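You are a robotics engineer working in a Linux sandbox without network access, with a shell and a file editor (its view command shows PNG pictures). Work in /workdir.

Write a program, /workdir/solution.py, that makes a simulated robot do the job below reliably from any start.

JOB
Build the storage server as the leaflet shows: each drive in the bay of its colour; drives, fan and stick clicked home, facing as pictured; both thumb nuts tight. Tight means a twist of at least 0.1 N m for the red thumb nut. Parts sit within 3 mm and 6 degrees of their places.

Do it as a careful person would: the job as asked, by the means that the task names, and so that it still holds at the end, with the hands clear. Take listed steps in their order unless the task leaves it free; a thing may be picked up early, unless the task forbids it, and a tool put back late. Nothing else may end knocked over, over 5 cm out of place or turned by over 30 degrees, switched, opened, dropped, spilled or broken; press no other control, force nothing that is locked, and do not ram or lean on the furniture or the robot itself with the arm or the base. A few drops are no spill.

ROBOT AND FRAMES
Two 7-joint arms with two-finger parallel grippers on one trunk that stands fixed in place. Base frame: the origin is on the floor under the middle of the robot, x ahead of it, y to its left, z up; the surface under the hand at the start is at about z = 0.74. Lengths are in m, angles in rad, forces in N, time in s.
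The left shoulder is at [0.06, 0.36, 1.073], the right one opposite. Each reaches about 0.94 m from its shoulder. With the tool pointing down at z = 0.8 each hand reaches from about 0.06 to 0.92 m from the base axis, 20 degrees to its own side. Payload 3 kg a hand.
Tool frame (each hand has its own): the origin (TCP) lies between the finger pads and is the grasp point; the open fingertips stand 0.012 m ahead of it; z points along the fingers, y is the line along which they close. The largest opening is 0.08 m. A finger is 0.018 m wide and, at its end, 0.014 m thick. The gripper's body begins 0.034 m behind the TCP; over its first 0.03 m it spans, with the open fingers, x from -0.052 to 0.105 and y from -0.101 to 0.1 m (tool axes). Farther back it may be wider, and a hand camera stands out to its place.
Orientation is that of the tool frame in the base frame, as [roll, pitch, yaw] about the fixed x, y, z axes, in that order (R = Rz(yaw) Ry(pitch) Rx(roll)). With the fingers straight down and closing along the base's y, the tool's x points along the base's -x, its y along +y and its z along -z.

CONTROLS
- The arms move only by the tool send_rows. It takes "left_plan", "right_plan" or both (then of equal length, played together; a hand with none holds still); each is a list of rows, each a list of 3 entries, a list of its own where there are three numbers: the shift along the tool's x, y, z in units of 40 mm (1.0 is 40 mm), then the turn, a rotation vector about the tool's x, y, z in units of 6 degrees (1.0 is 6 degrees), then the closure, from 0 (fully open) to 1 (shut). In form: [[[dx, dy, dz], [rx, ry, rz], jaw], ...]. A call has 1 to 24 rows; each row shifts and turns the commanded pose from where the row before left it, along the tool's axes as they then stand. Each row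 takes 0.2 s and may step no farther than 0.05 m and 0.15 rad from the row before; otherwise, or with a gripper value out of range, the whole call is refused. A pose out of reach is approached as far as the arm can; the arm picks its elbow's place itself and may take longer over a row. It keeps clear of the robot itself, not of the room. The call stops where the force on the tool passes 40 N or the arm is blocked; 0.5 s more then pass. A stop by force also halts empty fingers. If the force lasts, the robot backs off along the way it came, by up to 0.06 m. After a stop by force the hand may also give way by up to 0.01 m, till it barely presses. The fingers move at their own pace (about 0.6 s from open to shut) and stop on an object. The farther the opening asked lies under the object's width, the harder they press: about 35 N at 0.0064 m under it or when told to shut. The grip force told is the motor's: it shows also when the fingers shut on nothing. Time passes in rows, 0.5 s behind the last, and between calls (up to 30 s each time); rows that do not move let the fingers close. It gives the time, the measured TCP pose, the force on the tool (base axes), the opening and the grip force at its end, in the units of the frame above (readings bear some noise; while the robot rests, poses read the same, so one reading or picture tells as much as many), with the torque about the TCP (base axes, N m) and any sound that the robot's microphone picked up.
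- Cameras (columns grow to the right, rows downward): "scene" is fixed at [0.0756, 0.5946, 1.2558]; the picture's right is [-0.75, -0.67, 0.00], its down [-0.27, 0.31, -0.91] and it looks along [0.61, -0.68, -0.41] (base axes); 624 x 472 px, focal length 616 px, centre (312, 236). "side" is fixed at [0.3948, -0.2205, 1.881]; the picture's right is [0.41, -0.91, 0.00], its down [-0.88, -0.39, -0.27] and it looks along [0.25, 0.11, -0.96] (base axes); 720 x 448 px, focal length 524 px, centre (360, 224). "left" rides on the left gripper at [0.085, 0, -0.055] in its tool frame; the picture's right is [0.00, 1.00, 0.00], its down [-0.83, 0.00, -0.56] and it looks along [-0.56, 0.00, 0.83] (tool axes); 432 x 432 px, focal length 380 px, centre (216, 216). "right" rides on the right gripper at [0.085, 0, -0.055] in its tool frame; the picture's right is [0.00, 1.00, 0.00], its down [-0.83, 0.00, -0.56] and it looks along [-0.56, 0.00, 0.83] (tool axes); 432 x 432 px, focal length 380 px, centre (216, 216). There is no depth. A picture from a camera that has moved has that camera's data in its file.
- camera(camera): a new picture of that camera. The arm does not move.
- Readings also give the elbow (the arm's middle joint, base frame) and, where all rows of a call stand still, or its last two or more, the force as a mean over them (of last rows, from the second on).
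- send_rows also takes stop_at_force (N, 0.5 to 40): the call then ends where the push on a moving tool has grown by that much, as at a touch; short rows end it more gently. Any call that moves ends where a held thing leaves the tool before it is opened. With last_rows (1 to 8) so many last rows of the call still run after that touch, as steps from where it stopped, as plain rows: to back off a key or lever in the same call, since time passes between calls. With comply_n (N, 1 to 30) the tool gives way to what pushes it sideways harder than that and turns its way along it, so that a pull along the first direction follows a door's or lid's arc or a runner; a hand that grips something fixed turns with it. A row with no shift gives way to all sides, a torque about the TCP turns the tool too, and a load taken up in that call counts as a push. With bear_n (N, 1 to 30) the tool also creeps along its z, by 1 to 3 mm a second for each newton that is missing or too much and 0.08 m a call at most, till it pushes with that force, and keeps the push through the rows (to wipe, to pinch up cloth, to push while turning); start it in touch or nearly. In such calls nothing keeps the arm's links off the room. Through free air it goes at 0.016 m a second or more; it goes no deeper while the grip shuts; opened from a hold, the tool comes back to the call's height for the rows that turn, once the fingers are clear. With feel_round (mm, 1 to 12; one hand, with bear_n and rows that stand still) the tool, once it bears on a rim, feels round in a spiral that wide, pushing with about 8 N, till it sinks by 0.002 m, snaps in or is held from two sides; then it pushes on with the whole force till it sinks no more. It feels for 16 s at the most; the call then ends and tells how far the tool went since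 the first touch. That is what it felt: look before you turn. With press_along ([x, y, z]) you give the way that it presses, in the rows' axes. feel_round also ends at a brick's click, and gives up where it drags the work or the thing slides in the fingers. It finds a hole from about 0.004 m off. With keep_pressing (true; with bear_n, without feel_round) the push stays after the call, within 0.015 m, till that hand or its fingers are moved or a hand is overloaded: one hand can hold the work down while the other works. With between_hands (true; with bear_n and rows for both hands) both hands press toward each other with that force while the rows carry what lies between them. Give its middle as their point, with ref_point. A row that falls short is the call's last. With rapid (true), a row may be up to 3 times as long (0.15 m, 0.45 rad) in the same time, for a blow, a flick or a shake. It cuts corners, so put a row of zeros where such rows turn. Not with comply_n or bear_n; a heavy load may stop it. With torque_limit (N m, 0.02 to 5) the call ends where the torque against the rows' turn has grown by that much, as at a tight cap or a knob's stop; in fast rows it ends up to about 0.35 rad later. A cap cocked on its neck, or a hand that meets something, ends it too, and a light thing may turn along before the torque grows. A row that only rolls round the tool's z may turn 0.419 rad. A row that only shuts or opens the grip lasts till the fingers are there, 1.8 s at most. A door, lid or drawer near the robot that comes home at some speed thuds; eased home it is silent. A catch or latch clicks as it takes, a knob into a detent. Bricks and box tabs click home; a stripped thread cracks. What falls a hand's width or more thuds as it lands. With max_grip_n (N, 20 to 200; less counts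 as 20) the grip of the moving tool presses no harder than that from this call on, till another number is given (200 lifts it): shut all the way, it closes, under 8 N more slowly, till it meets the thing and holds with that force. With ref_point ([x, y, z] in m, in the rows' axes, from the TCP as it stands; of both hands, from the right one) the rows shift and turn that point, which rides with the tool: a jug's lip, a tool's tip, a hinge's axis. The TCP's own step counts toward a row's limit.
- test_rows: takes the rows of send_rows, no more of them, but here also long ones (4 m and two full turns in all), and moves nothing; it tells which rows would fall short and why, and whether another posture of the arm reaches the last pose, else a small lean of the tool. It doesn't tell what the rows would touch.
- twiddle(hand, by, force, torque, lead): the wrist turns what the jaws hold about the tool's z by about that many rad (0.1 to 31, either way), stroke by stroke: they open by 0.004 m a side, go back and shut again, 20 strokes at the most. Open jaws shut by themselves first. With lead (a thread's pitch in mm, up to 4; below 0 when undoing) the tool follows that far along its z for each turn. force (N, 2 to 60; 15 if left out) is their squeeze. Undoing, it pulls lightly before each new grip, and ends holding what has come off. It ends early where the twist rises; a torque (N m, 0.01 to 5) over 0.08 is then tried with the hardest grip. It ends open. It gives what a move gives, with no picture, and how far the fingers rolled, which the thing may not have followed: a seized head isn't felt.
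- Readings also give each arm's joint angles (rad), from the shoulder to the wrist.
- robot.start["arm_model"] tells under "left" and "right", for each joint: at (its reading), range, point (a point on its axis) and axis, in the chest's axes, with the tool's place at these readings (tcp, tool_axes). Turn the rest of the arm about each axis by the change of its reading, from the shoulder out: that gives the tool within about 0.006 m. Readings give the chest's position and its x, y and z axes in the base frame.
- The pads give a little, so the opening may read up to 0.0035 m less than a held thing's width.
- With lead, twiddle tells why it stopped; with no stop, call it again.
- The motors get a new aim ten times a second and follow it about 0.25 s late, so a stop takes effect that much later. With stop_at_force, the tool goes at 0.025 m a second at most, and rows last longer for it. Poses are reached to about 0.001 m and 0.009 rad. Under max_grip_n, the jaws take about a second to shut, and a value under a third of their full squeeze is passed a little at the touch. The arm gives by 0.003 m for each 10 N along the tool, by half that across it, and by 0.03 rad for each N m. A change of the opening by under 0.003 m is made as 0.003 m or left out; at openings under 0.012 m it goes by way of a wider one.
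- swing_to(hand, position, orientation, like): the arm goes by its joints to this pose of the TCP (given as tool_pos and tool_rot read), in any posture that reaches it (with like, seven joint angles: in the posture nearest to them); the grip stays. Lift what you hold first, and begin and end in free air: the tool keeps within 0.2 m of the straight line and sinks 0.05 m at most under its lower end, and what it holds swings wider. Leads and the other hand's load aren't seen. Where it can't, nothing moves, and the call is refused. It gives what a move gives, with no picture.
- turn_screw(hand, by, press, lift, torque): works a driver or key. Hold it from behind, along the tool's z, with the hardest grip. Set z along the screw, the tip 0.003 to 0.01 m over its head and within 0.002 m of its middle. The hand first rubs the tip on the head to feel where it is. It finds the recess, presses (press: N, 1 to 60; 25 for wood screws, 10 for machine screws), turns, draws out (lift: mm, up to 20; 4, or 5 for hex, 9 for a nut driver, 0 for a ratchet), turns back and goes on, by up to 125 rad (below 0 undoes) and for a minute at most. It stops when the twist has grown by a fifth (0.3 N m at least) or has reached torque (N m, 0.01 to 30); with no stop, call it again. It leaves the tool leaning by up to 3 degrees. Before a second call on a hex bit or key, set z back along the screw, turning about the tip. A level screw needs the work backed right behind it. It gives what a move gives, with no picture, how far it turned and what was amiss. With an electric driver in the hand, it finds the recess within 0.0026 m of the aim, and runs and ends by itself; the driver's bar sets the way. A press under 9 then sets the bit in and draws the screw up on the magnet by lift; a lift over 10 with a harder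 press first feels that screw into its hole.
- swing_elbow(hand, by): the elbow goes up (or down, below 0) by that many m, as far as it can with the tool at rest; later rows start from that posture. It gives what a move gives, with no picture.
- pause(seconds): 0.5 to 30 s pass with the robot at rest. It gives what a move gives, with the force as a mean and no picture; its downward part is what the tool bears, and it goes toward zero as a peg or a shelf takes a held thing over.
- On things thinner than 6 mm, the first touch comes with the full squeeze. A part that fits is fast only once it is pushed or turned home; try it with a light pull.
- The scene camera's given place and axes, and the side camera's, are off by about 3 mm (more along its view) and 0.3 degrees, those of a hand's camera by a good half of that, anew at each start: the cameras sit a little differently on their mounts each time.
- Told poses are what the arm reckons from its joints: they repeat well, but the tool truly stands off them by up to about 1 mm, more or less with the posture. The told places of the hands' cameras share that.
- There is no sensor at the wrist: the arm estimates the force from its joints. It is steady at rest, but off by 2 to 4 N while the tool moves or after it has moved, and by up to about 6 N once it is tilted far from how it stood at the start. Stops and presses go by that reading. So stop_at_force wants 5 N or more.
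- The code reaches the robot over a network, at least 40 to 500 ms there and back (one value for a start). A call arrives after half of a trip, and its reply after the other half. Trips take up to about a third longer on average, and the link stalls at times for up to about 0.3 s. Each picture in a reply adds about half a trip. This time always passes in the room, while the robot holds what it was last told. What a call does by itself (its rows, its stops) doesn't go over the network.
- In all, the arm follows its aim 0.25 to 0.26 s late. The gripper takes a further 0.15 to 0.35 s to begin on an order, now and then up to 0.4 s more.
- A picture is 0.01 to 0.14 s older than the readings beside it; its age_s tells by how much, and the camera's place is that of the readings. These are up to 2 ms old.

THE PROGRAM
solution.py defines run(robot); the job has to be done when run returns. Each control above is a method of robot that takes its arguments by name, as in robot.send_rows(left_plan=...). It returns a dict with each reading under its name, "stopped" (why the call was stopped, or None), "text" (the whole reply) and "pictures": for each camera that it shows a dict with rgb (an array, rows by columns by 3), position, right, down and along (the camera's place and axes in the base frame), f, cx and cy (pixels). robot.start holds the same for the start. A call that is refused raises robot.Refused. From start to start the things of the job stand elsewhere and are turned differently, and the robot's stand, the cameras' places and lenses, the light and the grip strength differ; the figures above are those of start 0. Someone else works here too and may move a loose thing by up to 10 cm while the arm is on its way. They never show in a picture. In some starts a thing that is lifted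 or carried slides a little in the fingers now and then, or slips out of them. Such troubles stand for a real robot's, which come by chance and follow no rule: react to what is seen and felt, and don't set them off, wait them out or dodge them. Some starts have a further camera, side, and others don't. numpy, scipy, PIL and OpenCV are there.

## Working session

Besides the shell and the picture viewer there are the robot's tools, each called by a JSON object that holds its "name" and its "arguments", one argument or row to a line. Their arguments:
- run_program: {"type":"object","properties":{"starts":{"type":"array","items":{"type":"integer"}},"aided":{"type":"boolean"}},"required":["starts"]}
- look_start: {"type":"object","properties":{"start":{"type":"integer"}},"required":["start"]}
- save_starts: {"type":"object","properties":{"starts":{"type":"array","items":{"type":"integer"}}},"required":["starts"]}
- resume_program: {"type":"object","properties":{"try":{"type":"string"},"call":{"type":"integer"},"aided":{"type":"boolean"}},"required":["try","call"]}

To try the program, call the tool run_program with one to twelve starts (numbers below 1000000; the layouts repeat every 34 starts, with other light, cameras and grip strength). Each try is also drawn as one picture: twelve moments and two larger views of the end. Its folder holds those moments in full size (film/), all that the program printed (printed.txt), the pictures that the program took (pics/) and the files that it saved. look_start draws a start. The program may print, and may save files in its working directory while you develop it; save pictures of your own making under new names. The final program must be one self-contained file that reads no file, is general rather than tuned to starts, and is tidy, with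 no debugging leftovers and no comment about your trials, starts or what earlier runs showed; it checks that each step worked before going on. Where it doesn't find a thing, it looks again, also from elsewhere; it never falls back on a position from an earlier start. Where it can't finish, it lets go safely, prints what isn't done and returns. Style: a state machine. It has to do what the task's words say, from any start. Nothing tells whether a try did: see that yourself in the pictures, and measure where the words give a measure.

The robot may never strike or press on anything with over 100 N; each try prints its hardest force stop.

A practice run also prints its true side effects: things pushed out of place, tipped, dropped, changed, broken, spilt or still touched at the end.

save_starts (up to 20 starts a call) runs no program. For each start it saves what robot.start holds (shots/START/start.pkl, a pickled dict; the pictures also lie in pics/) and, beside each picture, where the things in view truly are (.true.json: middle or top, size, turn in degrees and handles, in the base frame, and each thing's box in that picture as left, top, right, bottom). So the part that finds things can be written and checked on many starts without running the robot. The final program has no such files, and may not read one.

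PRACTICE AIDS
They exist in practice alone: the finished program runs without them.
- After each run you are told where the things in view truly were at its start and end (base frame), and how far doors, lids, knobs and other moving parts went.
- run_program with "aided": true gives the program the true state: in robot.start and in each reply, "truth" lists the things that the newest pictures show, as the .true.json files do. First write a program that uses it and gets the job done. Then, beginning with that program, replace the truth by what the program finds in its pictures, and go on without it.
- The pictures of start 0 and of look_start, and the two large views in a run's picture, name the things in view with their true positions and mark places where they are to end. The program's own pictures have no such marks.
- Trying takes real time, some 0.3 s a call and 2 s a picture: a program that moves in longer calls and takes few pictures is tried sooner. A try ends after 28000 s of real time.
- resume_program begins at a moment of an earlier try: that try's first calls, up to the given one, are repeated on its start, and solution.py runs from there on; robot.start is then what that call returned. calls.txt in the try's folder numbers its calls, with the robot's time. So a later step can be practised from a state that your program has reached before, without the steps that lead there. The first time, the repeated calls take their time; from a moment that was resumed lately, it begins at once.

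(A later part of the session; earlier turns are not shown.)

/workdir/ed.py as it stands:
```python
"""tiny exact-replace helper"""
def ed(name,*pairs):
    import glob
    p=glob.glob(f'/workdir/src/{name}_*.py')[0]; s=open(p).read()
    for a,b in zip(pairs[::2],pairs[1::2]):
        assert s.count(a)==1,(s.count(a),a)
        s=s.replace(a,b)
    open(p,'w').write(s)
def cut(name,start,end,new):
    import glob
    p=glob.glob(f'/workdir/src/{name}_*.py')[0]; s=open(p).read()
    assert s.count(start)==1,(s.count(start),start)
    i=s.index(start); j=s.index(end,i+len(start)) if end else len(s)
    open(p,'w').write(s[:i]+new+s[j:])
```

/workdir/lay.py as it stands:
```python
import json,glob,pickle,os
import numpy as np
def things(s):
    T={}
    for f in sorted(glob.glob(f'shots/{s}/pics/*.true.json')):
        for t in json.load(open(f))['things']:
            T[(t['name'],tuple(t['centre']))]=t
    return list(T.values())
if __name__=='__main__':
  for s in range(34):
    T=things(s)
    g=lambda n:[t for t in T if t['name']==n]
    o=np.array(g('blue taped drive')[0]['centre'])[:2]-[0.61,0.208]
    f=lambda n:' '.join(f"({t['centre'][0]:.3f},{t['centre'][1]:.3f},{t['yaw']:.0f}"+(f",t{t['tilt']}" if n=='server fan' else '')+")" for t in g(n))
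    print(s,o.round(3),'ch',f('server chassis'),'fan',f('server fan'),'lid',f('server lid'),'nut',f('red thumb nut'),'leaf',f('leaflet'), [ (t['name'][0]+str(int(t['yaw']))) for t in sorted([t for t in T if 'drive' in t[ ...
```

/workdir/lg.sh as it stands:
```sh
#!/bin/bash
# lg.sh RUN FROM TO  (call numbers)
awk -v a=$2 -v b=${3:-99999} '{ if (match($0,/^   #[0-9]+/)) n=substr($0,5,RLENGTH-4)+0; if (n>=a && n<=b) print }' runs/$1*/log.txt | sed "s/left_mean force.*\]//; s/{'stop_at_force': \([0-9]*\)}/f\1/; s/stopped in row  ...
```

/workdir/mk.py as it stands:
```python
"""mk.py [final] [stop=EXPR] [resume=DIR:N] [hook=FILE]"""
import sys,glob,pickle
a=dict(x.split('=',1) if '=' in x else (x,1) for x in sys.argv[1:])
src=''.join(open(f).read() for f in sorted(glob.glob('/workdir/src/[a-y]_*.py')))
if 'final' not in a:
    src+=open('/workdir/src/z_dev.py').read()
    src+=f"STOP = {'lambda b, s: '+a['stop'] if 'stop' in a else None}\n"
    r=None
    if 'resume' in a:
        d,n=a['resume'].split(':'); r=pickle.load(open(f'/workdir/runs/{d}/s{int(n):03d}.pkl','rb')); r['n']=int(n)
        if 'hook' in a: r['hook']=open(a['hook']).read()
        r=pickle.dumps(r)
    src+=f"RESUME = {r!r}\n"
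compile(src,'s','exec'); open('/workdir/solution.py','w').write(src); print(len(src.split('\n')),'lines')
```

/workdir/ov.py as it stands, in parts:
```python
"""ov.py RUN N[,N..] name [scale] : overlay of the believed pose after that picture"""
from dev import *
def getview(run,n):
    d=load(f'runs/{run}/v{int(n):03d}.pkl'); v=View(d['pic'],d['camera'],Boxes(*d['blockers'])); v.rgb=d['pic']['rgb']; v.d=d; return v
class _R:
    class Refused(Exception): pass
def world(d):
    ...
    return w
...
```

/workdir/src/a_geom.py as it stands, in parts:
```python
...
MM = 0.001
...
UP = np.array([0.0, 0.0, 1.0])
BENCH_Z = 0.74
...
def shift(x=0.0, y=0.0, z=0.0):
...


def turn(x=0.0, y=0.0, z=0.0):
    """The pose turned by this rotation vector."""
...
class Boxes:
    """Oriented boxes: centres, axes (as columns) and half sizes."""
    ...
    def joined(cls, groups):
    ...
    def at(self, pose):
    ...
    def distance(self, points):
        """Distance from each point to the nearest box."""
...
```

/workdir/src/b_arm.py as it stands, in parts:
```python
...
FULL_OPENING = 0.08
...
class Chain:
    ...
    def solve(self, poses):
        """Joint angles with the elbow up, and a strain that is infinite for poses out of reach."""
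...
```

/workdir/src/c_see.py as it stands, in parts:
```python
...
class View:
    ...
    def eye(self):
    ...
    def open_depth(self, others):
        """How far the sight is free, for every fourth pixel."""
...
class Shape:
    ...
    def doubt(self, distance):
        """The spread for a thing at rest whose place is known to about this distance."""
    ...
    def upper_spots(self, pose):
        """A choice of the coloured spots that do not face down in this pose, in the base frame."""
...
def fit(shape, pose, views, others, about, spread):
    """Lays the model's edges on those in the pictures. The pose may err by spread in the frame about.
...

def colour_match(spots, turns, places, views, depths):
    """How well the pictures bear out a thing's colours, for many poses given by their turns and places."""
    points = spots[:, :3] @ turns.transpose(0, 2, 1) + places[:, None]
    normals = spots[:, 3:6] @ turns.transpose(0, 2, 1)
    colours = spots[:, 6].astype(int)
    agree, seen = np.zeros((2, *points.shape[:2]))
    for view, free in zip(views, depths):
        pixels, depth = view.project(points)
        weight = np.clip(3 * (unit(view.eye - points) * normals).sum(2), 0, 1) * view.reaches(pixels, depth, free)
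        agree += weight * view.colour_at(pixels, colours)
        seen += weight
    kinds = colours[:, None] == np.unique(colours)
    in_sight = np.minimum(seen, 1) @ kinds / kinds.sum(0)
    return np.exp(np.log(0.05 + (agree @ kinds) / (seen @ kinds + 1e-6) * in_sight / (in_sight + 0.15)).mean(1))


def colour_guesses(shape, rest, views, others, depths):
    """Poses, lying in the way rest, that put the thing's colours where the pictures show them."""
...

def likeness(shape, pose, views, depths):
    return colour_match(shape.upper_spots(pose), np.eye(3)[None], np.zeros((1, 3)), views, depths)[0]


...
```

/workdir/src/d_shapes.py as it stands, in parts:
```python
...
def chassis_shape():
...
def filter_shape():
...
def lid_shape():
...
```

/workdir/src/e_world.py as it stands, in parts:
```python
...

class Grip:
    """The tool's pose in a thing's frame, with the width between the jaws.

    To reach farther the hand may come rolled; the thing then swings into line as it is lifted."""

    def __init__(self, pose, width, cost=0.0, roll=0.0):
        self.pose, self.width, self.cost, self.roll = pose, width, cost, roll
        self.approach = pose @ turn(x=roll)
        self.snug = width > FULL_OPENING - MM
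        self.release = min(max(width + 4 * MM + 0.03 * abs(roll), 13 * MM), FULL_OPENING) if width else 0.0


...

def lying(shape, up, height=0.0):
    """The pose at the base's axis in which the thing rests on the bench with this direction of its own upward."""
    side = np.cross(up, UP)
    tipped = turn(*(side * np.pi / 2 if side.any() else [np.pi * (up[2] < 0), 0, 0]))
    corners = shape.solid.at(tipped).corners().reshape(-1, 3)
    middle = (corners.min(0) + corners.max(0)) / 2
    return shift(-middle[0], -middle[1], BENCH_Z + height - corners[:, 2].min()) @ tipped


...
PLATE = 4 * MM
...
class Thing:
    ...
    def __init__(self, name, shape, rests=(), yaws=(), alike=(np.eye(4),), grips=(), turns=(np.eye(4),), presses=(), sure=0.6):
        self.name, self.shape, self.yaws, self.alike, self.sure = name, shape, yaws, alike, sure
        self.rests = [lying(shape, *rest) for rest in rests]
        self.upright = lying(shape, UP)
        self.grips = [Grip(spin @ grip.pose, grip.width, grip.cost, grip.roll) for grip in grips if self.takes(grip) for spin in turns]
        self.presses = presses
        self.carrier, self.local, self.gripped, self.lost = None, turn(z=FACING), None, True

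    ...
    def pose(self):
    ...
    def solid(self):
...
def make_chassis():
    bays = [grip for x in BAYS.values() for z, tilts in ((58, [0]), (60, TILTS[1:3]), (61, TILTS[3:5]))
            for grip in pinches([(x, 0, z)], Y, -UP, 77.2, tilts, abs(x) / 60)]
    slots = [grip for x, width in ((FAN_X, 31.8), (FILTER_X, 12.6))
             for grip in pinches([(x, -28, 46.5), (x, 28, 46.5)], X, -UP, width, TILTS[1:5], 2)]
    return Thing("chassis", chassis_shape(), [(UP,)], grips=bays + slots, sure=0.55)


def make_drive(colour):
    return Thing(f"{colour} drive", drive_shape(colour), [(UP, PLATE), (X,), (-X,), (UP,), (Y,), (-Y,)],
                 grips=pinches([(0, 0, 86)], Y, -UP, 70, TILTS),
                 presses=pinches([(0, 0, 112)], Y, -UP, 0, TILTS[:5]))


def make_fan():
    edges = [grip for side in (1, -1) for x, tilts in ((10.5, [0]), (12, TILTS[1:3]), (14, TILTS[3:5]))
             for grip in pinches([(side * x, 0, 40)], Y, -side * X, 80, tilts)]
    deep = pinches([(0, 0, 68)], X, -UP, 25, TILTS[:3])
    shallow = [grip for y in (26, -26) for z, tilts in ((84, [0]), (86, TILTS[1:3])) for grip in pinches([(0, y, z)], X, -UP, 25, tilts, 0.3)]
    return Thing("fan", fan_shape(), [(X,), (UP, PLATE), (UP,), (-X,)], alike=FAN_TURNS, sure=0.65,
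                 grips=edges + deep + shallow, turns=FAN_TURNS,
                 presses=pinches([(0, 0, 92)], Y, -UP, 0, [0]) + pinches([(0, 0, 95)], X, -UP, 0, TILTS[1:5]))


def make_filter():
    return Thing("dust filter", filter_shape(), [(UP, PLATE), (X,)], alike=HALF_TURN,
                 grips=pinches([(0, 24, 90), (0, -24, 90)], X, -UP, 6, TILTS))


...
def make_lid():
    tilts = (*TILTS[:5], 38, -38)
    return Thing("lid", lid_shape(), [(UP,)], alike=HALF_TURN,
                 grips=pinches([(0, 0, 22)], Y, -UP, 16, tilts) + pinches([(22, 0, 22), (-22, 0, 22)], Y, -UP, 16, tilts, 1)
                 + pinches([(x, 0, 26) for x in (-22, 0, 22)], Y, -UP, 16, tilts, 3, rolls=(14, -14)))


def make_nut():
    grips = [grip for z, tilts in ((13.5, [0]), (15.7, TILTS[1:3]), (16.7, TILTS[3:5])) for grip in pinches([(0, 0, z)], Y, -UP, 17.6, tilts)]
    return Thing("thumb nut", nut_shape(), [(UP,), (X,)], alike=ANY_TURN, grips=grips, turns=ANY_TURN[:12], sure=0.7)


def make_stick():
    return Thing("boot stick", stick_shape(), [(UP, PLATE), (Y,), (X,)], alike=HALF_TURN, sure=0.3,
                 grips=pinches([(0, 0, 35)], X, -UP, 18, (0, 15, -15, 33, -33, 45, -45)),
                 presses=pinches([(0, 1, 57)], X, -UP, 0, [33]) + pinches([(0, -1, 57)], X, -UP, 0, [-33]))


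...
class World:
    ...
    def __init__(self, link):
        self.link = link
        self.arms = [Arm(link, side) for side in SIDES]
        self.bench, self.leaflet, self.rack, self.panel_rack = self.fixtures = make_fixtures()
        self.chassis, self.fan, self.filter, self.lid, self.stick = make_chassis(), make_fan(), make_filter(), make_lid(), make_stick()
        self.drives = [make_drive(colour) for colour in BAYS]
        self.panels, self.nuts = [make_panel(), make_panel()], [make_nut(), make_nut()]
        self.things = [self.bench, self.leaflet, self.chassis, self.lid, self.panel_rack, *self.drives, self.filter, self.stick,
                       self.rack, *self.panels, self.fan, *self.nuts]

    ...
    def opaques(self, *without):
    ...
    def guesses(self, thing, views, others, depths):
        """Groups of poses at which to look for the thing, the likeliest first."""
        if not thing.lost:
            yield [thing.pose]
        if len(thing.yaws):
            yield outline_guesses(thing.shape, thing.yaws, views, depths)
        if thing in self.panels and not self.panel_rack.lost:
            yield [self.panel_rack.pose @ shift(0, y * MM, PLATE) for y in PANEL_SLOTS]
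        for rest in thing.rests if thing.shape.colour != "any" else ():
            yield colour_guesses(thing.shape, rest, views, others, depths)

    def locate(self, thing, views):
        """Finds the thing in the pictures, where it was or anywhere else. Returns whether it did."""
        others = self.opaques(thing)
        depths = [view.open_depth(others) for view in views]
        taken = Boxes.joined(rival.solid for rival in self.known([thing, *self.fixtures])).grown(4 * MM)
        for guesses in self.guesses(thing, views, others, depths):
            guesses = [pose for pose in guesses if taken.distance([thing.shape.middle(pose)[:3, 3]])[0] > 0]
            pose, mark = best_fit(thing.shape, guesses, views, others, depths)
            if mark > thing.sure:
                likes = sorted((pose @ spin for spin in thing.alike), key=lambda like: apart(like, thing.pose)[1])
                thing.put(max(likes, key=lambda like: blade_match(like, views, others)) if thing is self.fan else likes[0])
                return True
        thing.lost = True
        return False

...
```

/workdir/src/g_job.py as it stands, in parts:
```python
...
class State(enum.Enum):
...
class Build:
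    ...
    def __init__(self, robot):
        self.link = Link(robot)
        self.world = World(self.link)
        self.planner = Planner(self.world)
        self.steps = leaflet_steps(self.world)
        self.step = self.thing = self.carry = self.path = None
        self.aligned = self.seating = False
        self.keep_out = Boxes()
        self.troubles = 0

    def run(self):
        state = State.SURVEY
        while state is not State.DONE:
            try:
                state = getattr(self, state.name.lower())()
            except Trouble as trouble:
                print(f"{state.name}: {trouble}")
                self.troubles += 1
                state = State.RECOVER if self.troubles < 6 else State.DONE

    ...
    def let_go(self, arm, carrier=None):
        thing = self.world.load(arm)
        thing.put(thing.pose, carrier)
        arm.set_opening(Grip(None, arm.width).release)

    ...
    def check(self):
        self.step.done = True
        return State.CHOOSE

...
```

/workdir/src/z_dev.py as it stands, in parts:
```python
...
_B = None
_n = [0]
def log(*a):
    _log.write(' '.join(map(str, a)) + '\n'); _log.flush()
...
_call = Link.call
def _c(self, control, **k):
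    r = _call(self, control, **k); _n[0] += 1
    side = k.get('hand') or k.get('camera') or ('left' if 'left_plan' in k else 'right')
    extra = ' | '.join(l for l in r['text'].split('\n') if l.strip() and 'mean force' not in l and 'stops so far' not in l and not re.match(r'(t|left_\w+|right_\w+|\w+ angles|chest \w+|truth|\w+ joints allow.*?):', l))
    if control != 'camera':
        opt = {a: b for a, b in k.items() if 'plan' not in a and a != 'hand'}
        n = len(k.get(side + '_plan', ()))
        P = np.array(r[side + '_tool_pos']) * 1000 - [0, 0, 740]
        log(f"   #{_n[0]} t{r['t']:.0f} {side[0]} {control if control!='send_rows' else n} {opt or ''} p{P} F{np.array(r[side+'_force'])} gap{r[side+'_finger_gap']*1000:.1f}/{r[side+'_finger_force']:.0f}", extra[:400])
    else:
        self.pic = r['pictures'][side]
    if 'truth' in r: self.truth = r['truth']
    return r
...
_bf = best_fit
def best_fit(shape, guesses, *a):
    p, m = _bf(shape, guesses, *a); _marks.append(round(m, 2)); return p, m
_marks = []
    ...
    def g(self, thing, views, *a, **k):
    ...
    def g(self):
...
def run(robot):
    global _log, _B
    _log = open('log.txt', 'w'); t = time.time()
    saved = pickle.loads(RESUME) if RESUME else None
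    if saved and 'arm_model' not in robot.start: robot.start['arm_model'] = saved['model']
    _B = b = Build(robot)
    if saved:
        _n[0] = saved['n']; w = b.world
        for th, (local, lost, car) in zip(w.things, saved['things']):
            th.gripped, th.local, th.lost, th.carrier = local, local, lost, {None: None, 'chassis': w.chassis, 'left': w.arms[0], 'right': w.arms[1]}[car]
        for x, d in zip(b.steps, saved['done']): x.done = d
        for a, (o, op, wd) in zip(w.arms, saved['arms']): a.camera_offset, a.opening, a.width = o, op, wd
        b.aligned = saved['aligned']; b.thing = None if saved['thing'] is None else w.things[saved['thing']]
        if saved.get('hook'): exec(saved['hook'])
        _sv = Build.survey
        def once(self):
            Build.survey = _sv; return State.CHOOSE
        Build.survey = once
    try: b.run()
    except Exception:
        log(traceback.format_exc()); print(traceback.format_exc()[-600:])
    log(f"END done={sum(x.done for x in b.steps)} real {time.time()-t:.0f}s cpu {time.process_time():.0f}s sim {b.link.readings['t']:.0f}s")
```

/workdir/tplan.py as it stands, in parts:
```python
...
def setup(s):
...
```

{"name": "resume_program", "arguments": {
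  "try": "018_start9",
  "call": 127,
  "aided": true
}}

```text
start 9: the program ran to its end; ended at 501 s after 17 calls; force stops 0; side effects: wnas fan is still touched; picture: runs/021_start9/film.png
truly, at the start (base frame, m): server chassis middle [0.723, -0.067, 0.812], turned -85.0 degrees; dust filter middle [0.775, 0.195, 0.792], turned -90.0 degrees; clear side panel middle [0.636, -0.37, 0.795], turned -90.0 degrees; clear side panel middle [0.684, -0.37, 0.795], turned -90.0 degrees; server lid middle [0.837, -0.424, 0.754], turned -101.0 degrees; red taped drive middle [0.66, 0.161, 0.794], turned -90.0 degrees; yellow taped drive middle [0.66, 0.255, 0.794], turned -90.0 degrees; green taped drive middle [0.66, 0.114, 0.794], turned -90.0 degrees; blue taped drive middle [0.66, 0.208, 0.794], turned -90.0 degrees; server fan middle [0.844, 0.324, 0.755], turned 48.0 degrees; red thumb nut middle [0.593, 0.005, 0.747], turned -170.0 degrees; red thumb nut middle [0.573, -0.397, 0.747], turned 11.0 degrees; purple boot stick middle [0.76, 0.255, 0.765], turned -90.0 degrees
truly, at the end (base frame, m): server chassis middle [0.656, -0.079, 0.812], turned -90.0 degrees; dust filter middle [0.775, 0.195, 0.792], turned -90.0 degrees; clear side panel middle [0.636, -0.37, 0.795], turned -90.0 degrees; clear side panel middle [0.684, -0.37, 0.795], turned -90.0 degrees; server lid middle [0.837, -0.424, 0.754], turned -101.0 degrees; red taped drive middle [0.669, -0.031, 0.82], turned -89.0 degrees; yellow taped drive middle [0.669, -0.063, 0.82], turned -90.0 degrees; green taped drive middle [0.67, -0.095, 0.82], turned -89.0 degrees; blue taped drive middle [0.67, -0.127, 0.82], turned -90.0 degrees; server fan middle [0.595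, 0.008, 1.032], turned 66.0 degrees; red thumb nut middle [0.666, 0.361, 0.747], turned -75.0 degrees; red thumb nut middle [0.573, -0.397, 0.747], turned 11.0 degrees; purple boot stick middle [0.76, 0.255, 0.765], turned -90.0 degrees
run()
         ~~~~~^^
  File "solution.py", line 1359, in run
    state = getattr(self, state.name.lower())()
  File "solution.py", line 1694, in g
    try: r = f(self)
             ~^^^^^^
  File "solution.py", line 1544, in hand_over
    giver.set_opening(Grip(None, giver.width).release)
                      ~~~~^^^^^^^^^^^^^^^^^^^
  File "solution.py", line 845, in __init__
    self.approach = pose @ turn(x=roll)
                    ~~~~~^~~~~~~~~~~~~~
ValueError: matmul: Input operand 0 does not have enough dimensions (has 0, gufunc core with signature (n?,k),(k,m?)->(n?,m?) requires 1)
```

```bash
cd /workdir && ./lg.sh 021 127 400 200 | head -90
```

```text
 #128 t451 r 20 p[449.8 -498.1 381.7] F[-0.2 0.9 -1.8] gap0.0/34 
 #129 t455 l 16 p[846.1 320.7 188.9] F[-1.2 1.5 0.1] gap80.0/0 
 locate fan True [0.87] (816.0,291.3,16.8 h47.3 l86.8) d[-0.8 -2.1 -3.4][0.1 0.1 0.5] 0.2s
 #131 t462 l 13 f10 p[843.6 322.1 67.5] F[0.3 0. -2.1] gap80.0/0 
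 locate fan True [0.82] (816.7,291.9,17.0 h48.1 l86.5) d[0.2 0.1 0.9][0. -0.3 -0. ] 0.2s
 #133 t466 l 7 f10 p[841.8 326.5 41.7] F[-1.4 -0.1 -1. ] gap80.0/0 
 #134 t472 l 24 f25 p[848.3 320.2 39.2] F[-4.2 1.3 6.9] gap80.0/0 
 #135 t474 l 5 f25 p[846.9 320.1 26.8] F[-0.7 1.2 -0.4] gap80.0/0 
 #136 t476 l 2 p[846.8 320.1 26.4] F[-1.1 1. -2. ] gap79.4/42 
 #137 t480 l 14 p[847.2 321. 201.2] F[-1.7 -0.1 -1.8] gap79.4/41 
HAND_OVER fan
 #138 t486 l 24 p[673.7 107.2 272.1] F[0.2 1. -0.3] gap79.4/42 
 #139 t489 l 10 p[597.5 15.5 301.3] F[0.3 -0.2 -1.7] gap79.4/42 
 gauge fan 0.63 (586.0,38.3,269.2 h66.5 l54.5) d[0.3 -0.1 0.1][-0.1 0.3 0.1] 0.1s
 #141 t494 r 16 p[613.6 -62.6 343.6] F[0.6 0.6 -2.4] gap37.1/0 
 #143 t499 r 7 f8 p[601.5 -13.2 307.4] F[0.5 -0.1 0. ] gap37.1/0 
 #144 t500 r 2 p[601.5 -13.3 307.3] F[1.2 -0.1 0.6] gap25.0/44 
Traceback (most recent call last):
 File "solution.py", line 1722, in run
 try: b.run()
 ~~~~~^^
 File "solution.py", line 1359, in run
 state = getattr(self, state.name.lower())()
 File "solution.py", line 1694, in g
 try: r = f(self)
 ~^^^^^^
 File "solution.py", line 1544, in hand_over
 giver.set_opening(Grip(None, giver.width).release)
 ~~~~^^^^^^^^^^^^^^^^^^^
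 File "solution.py", line 845, in __init__
 self.approach = pose @ turn(x=roll)
 ~~~~~^~~~~~~~~~~~~~
ValueError: matmul: Input operand 0 does not have enough dimensions (has 0, gufunc core with signature (n?,k),(k,m?)->(n?,m?) requires 1)

END done=4 real 40s cpu 2s sim 500s
```

```bash
cd /workdir && export OMP_NUM_THREADS=1 OPENBLAS_NUM_THREADS=1 && python - <<'E'
from ed import *
ed('e','''        self.release = min(max(width + 4 * MM + 0.03 * abs(roll), 13 * MM), FULL_OPENING) if width else 0.0
''','''        self.release = loose(width + 0.03 * abs(roll)) if width else 0.0
''','''class Grip:''','''def loose(width):
    """The least opening that frees a thing of this width."""
    return min(max(width + 4 * MM, 13 * MM), FULL_OPENING)


class Grip:''')
ed('g','Grip(None, arm.width).release','loose(arm.width)','Grip(None, giver.width).release','loose(giver.width)')
E
cat > t26.py <<'E'
from tplan import *
b=setup(25); w=b.world; ch=w.chassis
for arm in w.arms[1:]:
    for low in (0.75,0.6,0.5):
        arm.chain.low[3]=low
        j,s=arm.chain.solve([ch.pose@g.pose for g in ch.grips]); print(low,s)
print([ (round(g.pose[0,3]*1000),round(np.degrees(np.arcsin(g.pose[0,2])))) for g in ch.grips])
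E
python t26.py; python mk.py resume=018_start9:127 "stop=b.steps[5].done"
```

```text
0.75 [inf inf inf inf inf inf inf inf inf inf inf inf inf inf]
0.6 [inf inf inf inf inf inf inf inf inf inf inf inf inf inf]
0.5 [inf inf inf inf inf inf inf inf inf inf inf inf inf inf]
[(48, 0), (48, 15), (48, 30), (16, 0), (16, -15), (16, 15), (16, 30), (-16, 0), (-16, -15), (-16, 15), (-16, -30), (-48, 0), (-48, -15), (-48, -30)]
1733 lines
```

{"name": "resume_program", "arguments": {
  "try": "018_start9",
  "call": 127,
  "aided": true
}}

```text
start 9: the program did not end by itself; ended at 42199 s after 12110 calls; force stops 0; side effects: none; picture: runs/022_start9/film.png
truly, at the start (base frame, m): server chassis middle [0.723, -0.067, 0.812], turned -85.0 degrees; dust filter middle [0.775, 0.195, 0.792], turned -90.0 degrees; clear side panel middle [0.636, -0.37, 0.795], turned -90.0 degrees; clear side panel middle [0.684, -0.37, 0.795], turned -90.0 degrees; server lid middle [0.837, -0.424, 0.754], turned -101.0 degrees; red taped drive middle [0.66, 0.161, 0.794], turned -90.0 degrees; yellow taped drive middle [0.66, 0.255, 0.794], turned -90.0 degrees; green taped drive middle [0.66, 0.114, 0.794], turned -90.0 degrees; blue taped drive middle [0.66, 0.208, 0.794], turned -90.0 degrees; server fan middle [0.844, 0.324, 0.755], turned 48.0 degrees; red thumb nut middle [0.593, 0.005, 0.747], turned -170.0 degrees; red thumb nut middle [0.573, -0.397, 0.747], turned 11.0 degrees; purple boot stick middle [0.76, 0.255, 0.765], turned -90.0 degrees
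truly, at the end (base frame, m): server chassis middle [0.656, -0.079, 0.812], turned -90.0 degrees; dust filter middle [0.775, 0.195, 0.792], turned -90.0 degrees; clear side panel middle [0.636, -0.37, 0.795], turned -90.0 degrees; clear side panel middle [0.684, -0.37, 0.795], turned -90.0 degrees; server lid middle [0.837, -0.424, 0.754], turned -101.0 degrees; red taped drive middle [0.669, -0.031, 0.82], turned -89.0 degrees; yellow taped drive middle [0.669, -0.063, 0.82], turned -90.0 degrees; green taped drive middle [0.67, -0.095, 0.82], turned -89.0 degrees; blue taped drive middle [0.67, -0.127, 0.82], turned -90.0 degrees; server fan middle [0.816, -0.212, 0.78], turned 90.0 degrees; red thumb nut middle [0.666, 0.361, 0.747], turned -75.0 degrees; red thumb nut middle [0.573, -0.397, 0.747], turned 11.0 degrees; purple boot stick middle [0.76, 0.255, 0.765], turned -90.0 degrees
truly, parts that move: shipping carton right flap turns from 0 (shut) to 200 (open) degrees: 150 at the start, 150 to 150 on the way, 150 at the end
```

```bash
cd /workdir && ./lg.sh 022 143 400 200 | head -90
```

```text
 #143 t499 r 7 f8 p[603.6 -15.7 306.7] F[0.5 0.1 -0.5] gap37.1/0 
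 #144 t500 r 2 p[602.7 -14.6 307.1] F[0.6 0.3 0.9] gap25.0/44 
 #145 t502 l 2 p[599.4 13.5 300.5] F[-0.6 0.9 -1.4] gap80.0/0 
 #146 t506 l 11 p[615.4 77.8 346.5] F[-0.1 0.6 0.1] gap80.0/0 
 gauge fan 0.7 (587.8,38.3,268.2 h66.6 l54.5) d[0.4 -0.5 0.8][-0.9 -0.3 -0.1] 0.1s
 #148 t512 l 23 p[451. 500. 379.1] F[-0.4 1.1 -1.5] gap80.0/0 
CHOOSE 
 plan fan relay right cost0.00 tool(602.5,-14.6,307.0 h-179.2 l54.6) goal(814.9,-212.6,0.0 h90.0 l0.0) 1.1s
PLACE fan
 #149 t517 r 11 p[816.5 -212.4 240.9] F[0.6 -0.1 -0.4] gap25.0/44 
 gauge fan 0.87 (815.0,-212.2,174.5 h90.0 l0.0) d[-0.3 0.3 -0. ][1.1 0.2 -0.3] 0.1s
 #151 t526 r 17 f8 p[815. -213.3 67.7] F[-0.3 0.6 -0.3] gap25.0/44 
 gauge fan 0.76 (815.1,-213.4,0.6 h90.3 l0.0) d[0.3 -0.3 -0.1][-1.1 -0.1 0.4] 0.1s
 #153 t529 r 4 f9 p[816.5 -212.1 67.1] F[-1.8 1.2 4. ] gap25.0/44 
 #154 t531 r 2 p[816.5 -212.2 67. ] F[0. 1. -0.9] gap29.0/0 
 #155 t534 r 12 p[816.1 -212.6 184.4] F[0.2 1.2 -2.2] gap29.0/0 
 locate fan False [0.4, 0.33, 0.44, 0.45, 0.23] (815.9,-212.1,-0.2 h89.8 l0.0) d[0. 0. 0.][-0. 0. -0.] 1.7s
CHOOSE 
SURVEY 
 #157 t542 r 18 p[451. -500.7 380.7] F[1.3 1.8 -1. ] gap29.0/0 
 #158 t548 l 24 p[512. 373.8 431.2] F[-0.5 -0.9 -2.6] gap80.0/0 
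 #159 t551 l 14 p[547.4 300.3 462. ] F[0.3 -2.9 0.4] gap80.0/0 
 #161 t555 l 9 p[547.5 40.7 461.3] F[-0.9 -3.3 -1. ] gap80.0/0 
 #163 t562 l 24 p[485.4 331.6 411.1] F[-1.3 0.2 -0.7] gap80.0/0 
 #164 t566 l 14 p[450.2 501.7 381. ] F[0.2 0.4 0.2] gap80.0/0 
 #165 t571 r 24 p[511.7 -310.8 432.3] F[1.3 0.5 -0.5] gap79.7/0 
 #166 t575 r 14 p[546.4 -200. 463.2] F[0.4 1.2 0.8] gap79.7/0 
 #168 t579 r 8 p[578.3 -414.4 461. ] F[0. 2.7 0.1] gap79.7/0 
 locate fan True [0.33, 0.43, 0.76] (814.6,-212.4,4.7 h89.4 l0.6) d[-0.3 1.3 5. ][-0.6 -0.2 -0.4] 3.0s
CHOOSE 
 plan fan seat right cost0.54 tool(787.7,-212.3,88.4 h-0.6 l0.6) goal(669.3,-167.2,41.0 h-90.0 l0.1) 0.2s
PICK fan
 #170 t587 r 14 p[785.8 -210.8 187.5] F[-0.3 -1. -1.1] gap44.7/0 
 locate fan False [0.43, 0.27, 0.3, 0.29, 0.28] (814.6,-212.4,4.7 h89.4 l0.6) d[0. 0. 0.][0. 0. 0.] 1.3s
CHOOSE 
SURVEY 
 #172 t596 r 24 p[516.7 -441.9 340. ] F[0.6 0.6 0.6] gap44.7/0 
 #173 t598 r 6 p[449.1 -499.4 378.5] F[0.8 0.3 -0.8] gap44.7/0 
 #174 t604 l 24 p[512.6 374.2 431.7] F[-2. -0.9 -2. ] gap80.0/0 
 #175 t608 l 14 p[548. 300.2 461.6] F[-0.9 -2.6 -2.2] gap80.0/0 
 #177 t612 l 9 p[546.6 41.3 462.4] F[-0.6 -3.7 -1.7] gap80.0/0 
 #179 t618 l 24 p[486. 331.6 410.9] F[-1. -1.3 -1.5] gap80.0/0 
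 #180 t622 l 14 p[450.4 501.5 380.6] F[0.1 -0.6 -1.3] gap80.0/0 
 #181 t628 r 24 p[512.1 -310.2 430.6] F[0.9 0.9 0.1] gap79.7/0 
 #182 t632 r 14 p[547.7 -199.8 459.9] F[2.7 -0.1 -0.4] gap79.7/0 
 #184 t636 r 8 p[578. -413.6 461.6] F[2.8 3.6 2.1] gap79.7/0 
 locate fan True [0.33, 0.76] (814.4,-212.4,4.4 h89.1 l0.1) d[0.1 0.2 -0.3][0.6 -0. -0.3] 2.2s
CHOOSE 
 plan fan seat right cost0.55 tool(788.3,-212.2,88.4 h-0.9 l0.1) goal(669.3,-167.2,41.0 h-90.0 l0.1) 0.2s
PICK fan
 #186 t643 r 14 p[789.8 -212.7 187.6] F[-0.4 0.6 0. ] gap44.7/0 
 locate fan False [0.43, 0.34, 0.29, 0.33, 0.24] (814.4,-212.4,4.4 h89.1 l0.1) d[0. 0. 0.][0. 0. 0.] 1.6s
CHOOSE 
SURVEY 
 #188 t651 r 24 p[518. -442.9 340.1] F[1.5 0.3 0.1] gap44.7/0 
 #189 t654 r 6 p[449.4 -499.9 378.2] F[0.5 0.7 -0.4] gap44.7/0 
 #190 t660 l 24 p[512.1 373.9 431.6] F[-0.6 -2. -1.2] gap80.0/0 
 #191 t663 l 14 p[548.2 300.1 461.1] F[-1.1 -4.4 -0.2] gap80.0/0 
 #193 t667 l 9 p[547.7 41.5 461.7] F[-2.3 -2.8 -2.4] gap80.0/0 
 #195 t674 l 24 p[485.9 332. 411.8] F[-1.3 -1.1 -0.3] gap80.0/0 
 #196 t678 l 14 p[450.8 501.3 382.5] F[-1.6 0.1 -0.4] gap80.0/0 
 #197 t684 r 24 p[512. -309.9 429.8] F[1.7 0.3 0.1] gap79.7/0 
 #198 t687 r 14 p[548.7 -199.8 460. ] F[1.3 0.6 0.2] gap79.7/0 
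 #200 t691 r 8 p[578.9 -414.1 461.6] F[2.5 2.2 0.2] gap79.7/0 
 locate fan True [0.33, 0.43, 0.77] (814.1,-212.1,4.5 h89.3 l0.4) d[0.2 0.2 0.1][0.4 -0. 0.2] 3.0s
CHOOSE 
 plan fan seat right cost0.58 tool(788.6,-212.1,88.7 h-0.7 l0.4) goal(669.3,-167.2,41.0 h-90.0 l0.1) 0.2s
PICK fan
 #202 t699 r 14 p[788.8 -212.9 186.9] F[0. 0.9 0.2] gap44.7/0 
 locate fan False [0.43, 0.32, 0.29, 0.28, 0.28] (814.1,-212.1,4.5 h89.3 l0.4) d[0. 0. 0.][0. 0. 0.] 1.6s
CHOOSE 
SURVEY 
 #204 t707 r 24 p[528.5 -432.1 335.5] F[1.1 1.5 -0.4] gap44.7/0 
 #205 t710 r 7 p[449.9 -499.6 380.5] F[0.8 1.6 -0.8] gap44.7/0 
 #206 t715 l 24 p[512.4 373.5 432.6] F[-2. -2.5 -1.1] gap80.0/0 
 #207 t720 l 14 p[548.4 300.1 461.2] F[-0.5 -3.6 -2.1] gap80.0/0 
 #209 t723 l 9 p[546.6 40.3 461.1] F[-2.1 -3.7 -1. ] gap80.0/0 
 #211 t730 l 24 p[486. 331.1 408.9] F[-1.8 -0.6 -1.7] gap80.0/0 
 #212 t734 l 14 p[451.2 500.9 379.8] F[-0.6 -0.3 -0.8] gap80.0/0 
 #213 t740 r 24 p[512.5 -311. 431.7] F[0.3 1. 0. ] gap79.7/0 
 #214 t743 r 14 p[548.9 -200.2 461.2] F[2.2 -0.7 0.8] gap79.7/0 
 #216 t747 r 8 p[578.2 -414.9 460.9] F[2.2 2.2 0.1] gap79.7/0 
 locate fan True [0.33, 0.76] (814.3,-212.2,4.7 h89.2 l0.4) d[-0.1 -0.2 0.1][-0.1 -0. -0.1] 1.9s
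CHOOSE 
 plan fan seat right cost0.57 tool(788.7,-212.1,88.8 h-0.8 l0.4) goal(669.3,-167.2,41.0 h-90.0 l0.1) 0.2s
PICK fan
 #218 t754 r 14 p[789.6 -212.9 186. ] F[0. 1.5 -0.5] gap44.7/0 
 locate fan False [0.43, 0.35, 0.36, 0.34, 0.27] (814.3,-212.2,4.7 h89.2 l0.4) d[0. 0. 0.][0. 0. 0.] 1.3s
CHOOSE 
SURVEY 
```

```bash
cd /workdir && du -sh runs/022_start9 && df -h /workdir | tail -1 && export OMP_NUM_THREADS=1 OPENBLAS_NUM_THREADS=1 && python ov.py 022_start9 150,156,168,171 fan 1.2
```

```text
3.0G	runs/022_start9
/dev/vda        252G  5.1G   77G   7% /Traceback (most recent call last):
  File "/workdir/ov.py", line 14, in <module>
    v=getview(sys.argv[1],n); w=world(v.d)
  File "/workdir/ov.py", line 4, in getview
    d=load(f'runs/{run}/v{int(n):03d}.pkl'); v=View(d['pic'],d['camera'],Boxes(*d['blockers'])); v.rgb=d['pic']['rgb']; v.d=d; return v
  File "/workdir/dev.py", line 6, in load
    def load(f): return pickle.load(open(f,'rb'))
                                    ~~~~^^^^^^^^
FileNotFoundError: [Errno 2] No such file or directory: 'runs/022_start9/v168.pkl'
```

View /workdir/tmp/a.png

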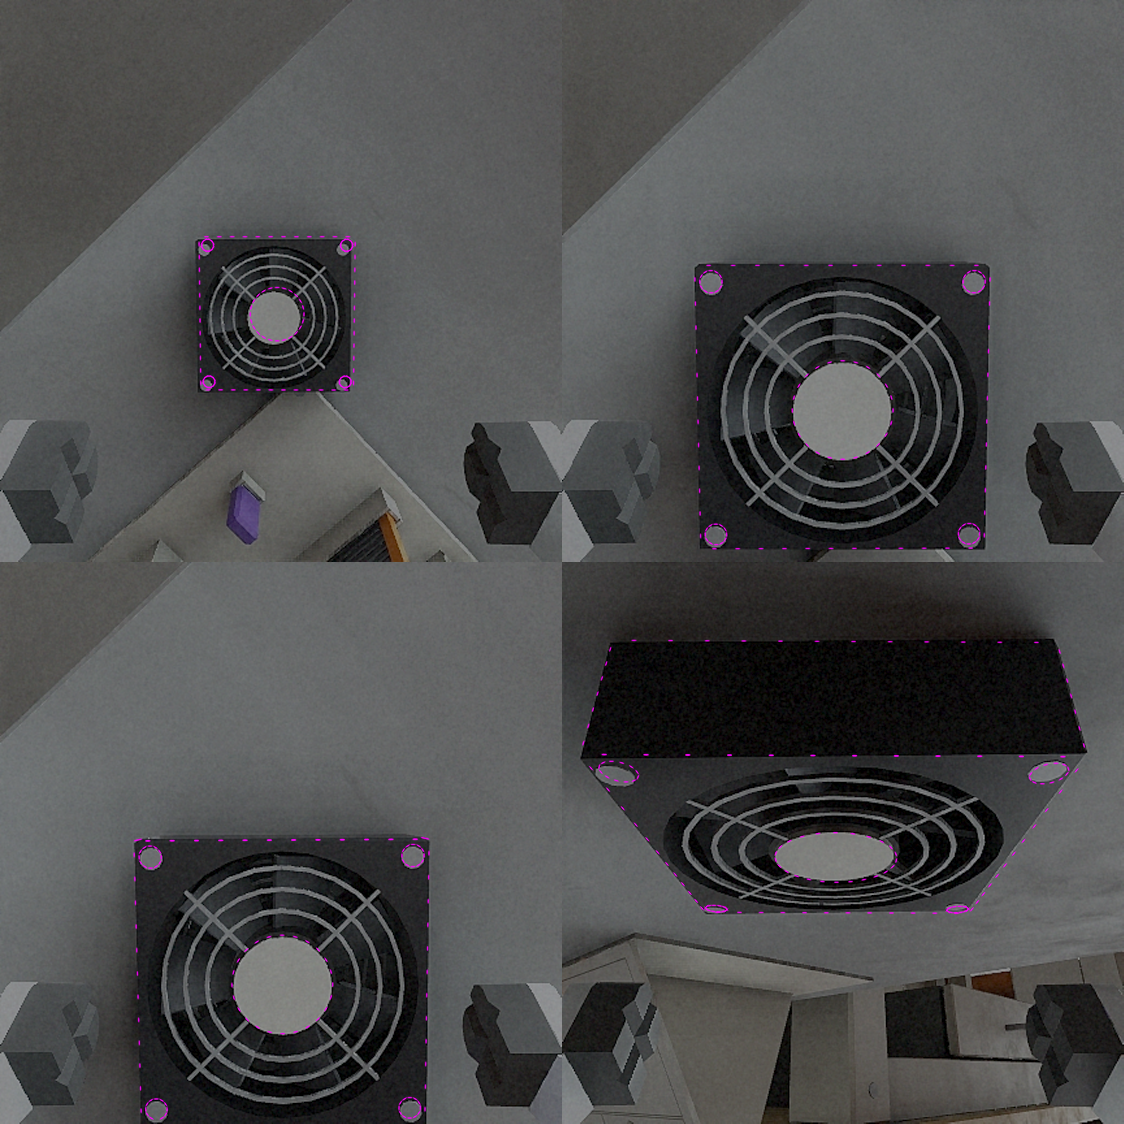

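```bash
cd /workdir && export OMP_NUM_THREADS=1 OPENBLAS_NUM_THREADS=1 && python - <<'E'
import glob,os,re
for f in glob.glob('runs/022_start9/[vs]*.pkl'):
    if int(re.findall(r'(\d+)\.pkl',f)[0])>175: os.remove(f)
from ed import *
ed('z','''    r = _call(self, control, **k); _n[0] += 1
''','''    if _n[0] - _n0[0] > CAP or time.time() - _t0 > 3000: raise RuntimeError('development cap')
    r = _call(self, control, **k); _n[0] += 1
''','_n = [0]\n','_n = [0]; _n0 = [0]; _t0 = time.time()\n',"_n[0] = saved['n'];","_n0[0] = _n[0] = saved['n'];")
s=open('mk.py').read()
s=s.replace("    r=None\n","    src+=f\"CAP = {a.get('cap',800)}\\n\"\n    r=None\n"); open('mk.py','w').write(s)
E
rm -rf runs/022_start9/pics; head -c 200000 runs/022_start9/log.txt > tmp/l && mv tmp/l runs/022_start9/log.txt; ls runs/022_start9; python ov.py 022_start9 150,156,167,171 fan 1.2
```

```text
calls.txt
film
film.png
log.txt
printed.txt
s127.pkl
s148.pkl
s156.pkl
s169.pkl
s171.pkl
solution.py
v130.pkl
v132.pkl
v140.pkl
v142.pkl
v147.pkl
v150.pkl
v152.pkl
v156.pkl
v160.pkl
v162.pkl
v167.pkl
v169.pkl
v171.pkl
```

View /workdir/tmp/a.png

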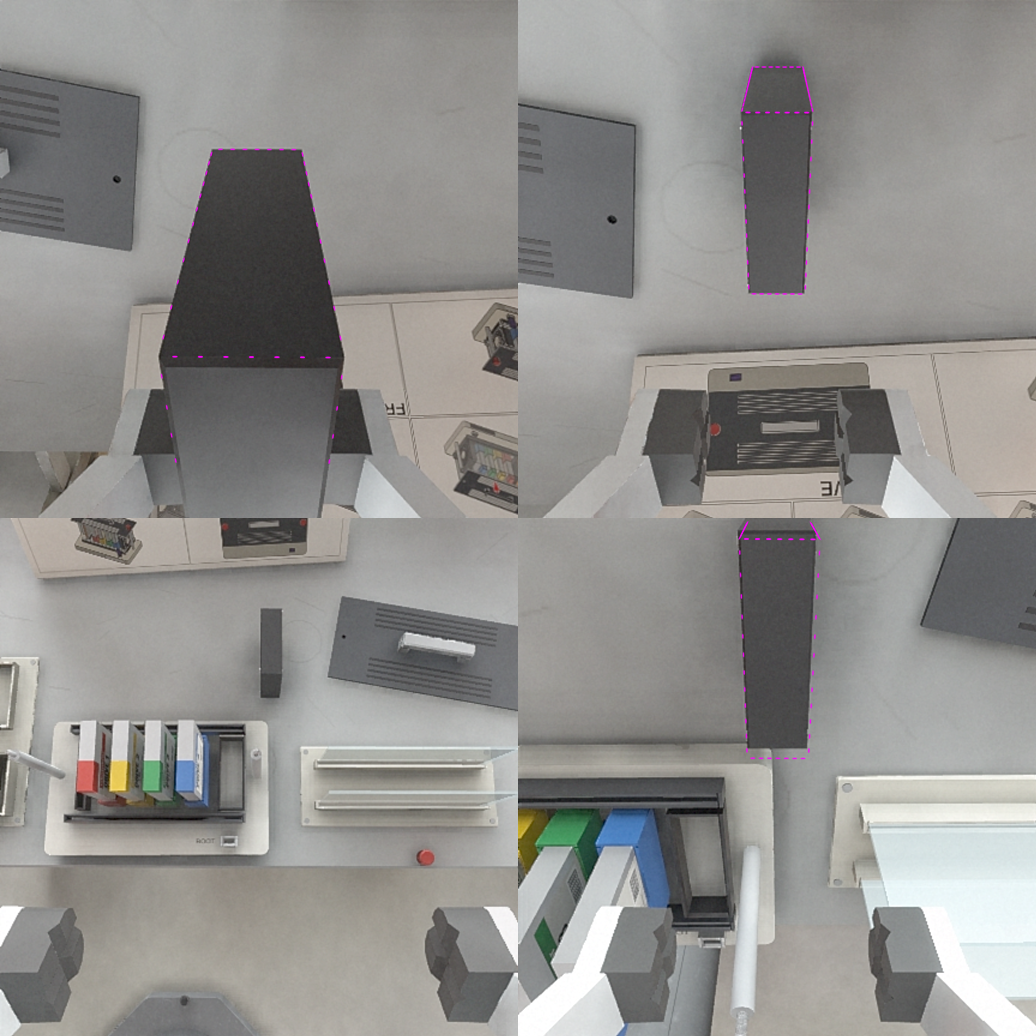

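```bash
cd /workdir && export OMP_NUM_THREADS=1 OPENBLAS_NUM_THREADS=1 && python - <<'E'
from ed import *
ed('c','''def colour_match(spots, turns, places, views, depths):
    """How well the pictures bear out a thing's colours, for many poses given by their turns and places."""
''','''def colour_match(spots, turns, places, views, depths, expected=False):
    """How well the pictures bear out a thing's colours, for many poses given by their turns and places.

    Unless the thing is expected there, a colour that is out of sight counts against it."""
''','''    return np.exp(np.log(0.05 + (agree @ kinds) / (seen @ kinds + 1e-6) * in_sight / (in_sight + 0.15)).mean(1))
''','''    borne, trust = (agree @ kinds) / (seen @ kinds + 1e-6), in_sight / (in_sight + 0.15) + 1e-6
    if expected:
        return np.exp(np.average(np.log(0.05 + borne), 1, trust)) * trust.max(1)
    return np.exp(np.log(0.05 + borne * trust).mean(1))
''')
cut('c','def likeness(',None,'''def best_fit(shape, guesses, views, others, depths, expected):
    """Fits the likeliest guesses. Returns the best pose and its mark from 0 to 1."""
    def likeness(pose):
        return colour_match(shape.upper_spots(pose), np.eye(3)[None], np.zeros((1, 3)), views, depths, expected)[0]

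    ranked = sorted(((likeness(pose), pose) for pose in guesses), key=lambda guess: -guess[0])
    results = [(None, 0.0)]
    for value, pose in ranked[:5]:
        if value > 0.8 * ranked[0][0]:
            pose, share = fit(shape, pose, views, others, shape.middle(pose), shape.doubt(5 * MM))
            results.append((pose, float(np.sqrt(likeness(pose) * share))))
    return max(results, key=lambda result: result[1])
''')
cut('e','def lying(','X, Y =','''def lying(shape, up):
    """The pose at the base's axis in which the thing rests on the bench with this direction of its own upward."""
    side = np.cross(up, UP)
    tipped = turn(*(side * np.pi / 2 if side.any() else [np.pi * (up[2] < 0), 0, 0]))
    corners = shape.solid.at(tipped).corners().reshape(-1, 3)
    middle = (corners.min(0) + corners.max(0)) / 2
    return shift(-middle[0], -middle[1], BENCH_Z - corners[:, 2].min()) @ tipped


''')
ed('e','[lying(shape, *rest) for rest in rests]','[lying(shape, up) for up in rests]',
'chassis_shape(), [(UP,)]','chassis_shape(), [UP]','[(UP, PLATE), (X,), (-X,), (UP,), (Y,), (-Y,)]','[UP, X, -X, Y, -Y]',
'[(X,), (UP, PLATE), (UP,), (-X,)]','[X, UP, -X]','filter_shape(), [(UP, PLATE), (X,)]','filter_shape(), [UP, X]','[(Y,)]','[Y]','lid_shape(), [(UP,)]','lid_shape(), [UP]',
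'[(UP,), (X,)], alike=ANY','[UP, X], alike=ANY','[(UP, PLATE), (Y,), (X,)]','[UP, Y, X]',
'''        """Groups of poses at which to look for the thing, the likeliest first."""
        if not thing.lost:
            yield [thing.pose]
''','''        """Groups of poses at which to look for the thing, the likeliest first."""
        yield [] if thing.lost else [thing.pose]
''','''            yield colour_guesses(thing.shape, rest, views, others, depths)
''','''            yield [self.supported(pose) for pose in colour_guesses(thing.shape, rest, views, others, depths)]

    def supported(self, pose):
        """The pose, lifted onto a rack's plate if it is over one."""
        plates = Boxes.joined(rack.solid for rack in (self.rack, self.panel_rack) if not rack.lost)
        return shift(z=PLATE * (plates.distance([[*pose[:2, 3], BENCH_Z + PLATE / 2]])[0] == 0)) @ pose
''','''        for guesses in self.guesses(thing, views, others, depths):
''','''        for rank, guesses in enumerate(self.guesses(thing, views, others, depths)):
''','best_fit(thing.shape, guesses, views, others, depths)','best_fit(thing.shape, guesses, views, others, depths, expected=rank == 0)',
'''self.things = [self.bench, self.leaflet, self.chassis, self.lid, self.panel_rack, *self.drives, self.filter, self.stick,
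                       self.rack, *self.panels''','''self.things = [self.bench, self.leaflet, self.chassis, self.lid, self.panel_rack, *self.drives, self.filter, self.stick,
                       self.rack, *self.panels''')
ed('z','def best_fit(shape, guesses, *a):\n    p, m = _bf(shape, guesses, *a);','def best_fit(shape, guesses, *a, **k):\n    p, m = _bf(shape, guesses, *a, **k);')
ed('g','''        state = State.SURVEY
        while state is not State.DONE:
            try:
''','''        state = State.SURVEY
        while state is not State.DONE:
            self.rounds += 1
            if self.rounds > 40:
                break
            try:
''','        self.troubles = 0\n','        self.troubles = self.rounds = 0\n','''        self.step.done = True
''','''        self.step.done, self.rounds = True, 0
''')
E
cat > t27.py <<'E'
from ov import *
for n in (156,171):
    v=getview('022_start9',n); w=world(v.d); w.fan.lost=False
    o=w.opaques(w.fan); print(best_fit(w.fan.shape,[w.fan.pose],[v],o,[v.open_depth(o)],True))
E
python t27.py; python mk.py resume=022_start9:169 cap=260
```

```text
(array([[ 0.  , -1.  , -0.  ,  0.82],
       [ 1.  ,  0.  ,  0.  , -0.21],
       [-0.  , -0.  ,  1.  ,  0.74],
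       [ 0.  ,  0.  ,  0.  ,  1.  ]]), 0.7776884302325281)
(array([[ 0.  , -1.  ,  0.01,  0.81],
       [ 1.  ,  0.  , -0.  , -0.21],
       [ 0.  ,  0.01,  1.  ,  0.74],
       [ 0.  ,  0.  ,  0.  ,  1.  ]]), 0.8493817646364101)
1746 lines
```

{"name": "resume_program", "arguments": {
  "try": "022_start9",
  "call": 169,
  "aided": true
}}

```text
start 9: the program ran to its end; ended at 864 s after 105 calls; force stops 2, the hardest at 44 N; side effects: wnas lid is still touched; picture: runs/023_start9/film.png
truly, at the start (base frame, m): server chassis middle [0.723, -0.067, 0.812], turned -85.0 degrees; dust filter middle [0.775, 0.195, 0.792], turned -90.0 degrees; clear side panel middle [0.636, -0.37, 0.795], turned -90.0 degrees; clear side panel middle [0.684, -0.37, 0.795], turned -90.0 degrees; server lid middle [0.837, -0.424, 0.754], turned -101.0 degrees; red taped drive middle [0.66, 0.161, 0.794], turned -90.0 degrees; yellow taped drive middle [0.66, 0.255, 0.794], turned -90.0 degrees; green taped drive middle [0.66, 0.114, 0.794], turned -90.0 degrees; blue taped drive middle [0.66, 0.208, 0.794], turned -90.0 degrees; server fan middle [0.844, 0.324, 0.755], turned 48.0 degrees; red thumb nut middle [0.593, 0.005, 0.747], turned -170.0 degrees; red thumb nut middle [0.573, -0.397, 0.747], turned 11.0 degrees; purple boot stick middle [0.76, 0.255, 0.765], turned -90.0 degrees
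truly, at the end (base frame, m): server chassis middle [0.656, -0.079, 0.812], turned -90.0 degrees; dust filter middle [0.67, 0.006, 0.816], turned -90.0 degrees; clear side panel middle [0.616, -0.091, 0.827], turned -90.0 degrees; clear side panel middle [0.723, -0.076, 0.827], turned -90.0 degrees; server lid middle [0.67, -0.079, 0.9], turned -90.0 degrees; red taped drive middle [0.669, -0.031, 0.82], turned -89.0 degrees; yellow taped drive middle [0.669, -0.063, 0.82], turned -90.0 degrees; green taped drive middle [0.67, -0.095, 0.82], turned -89.0 degrees; blue taped drive middle [0.67, -0.127, 0.82], turned -90.0 degrees; server fan middle [0.67, -0.166, 0.808], turned -90.0 degrees; red thumb nut middle [0.666, 0.361, 0.747], turned -75.0 degrees; red thumb nut middle [0.573, -0.397, 0.747], turned 11.0 degrees; purple boot stick middle [0.76, 0.255, 0.765], turned -90.0 degrees; leaflet middle [1.053, -0.099, 0.873], turned -86.0 degrees
truly, parts that move: shipping carton right flap turns from 0 (shut) to 200 (open) degrees: 150 at the start, 150 to 150 on the way, 150 at the end
PLACE: the dust filter did not go in
PLACE: the side panel did not go in
PLACE: the lid did not go in
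PLACE: the lid did not go in
PLACE: the lid did not go in
PLACE: the lid did not go in
```

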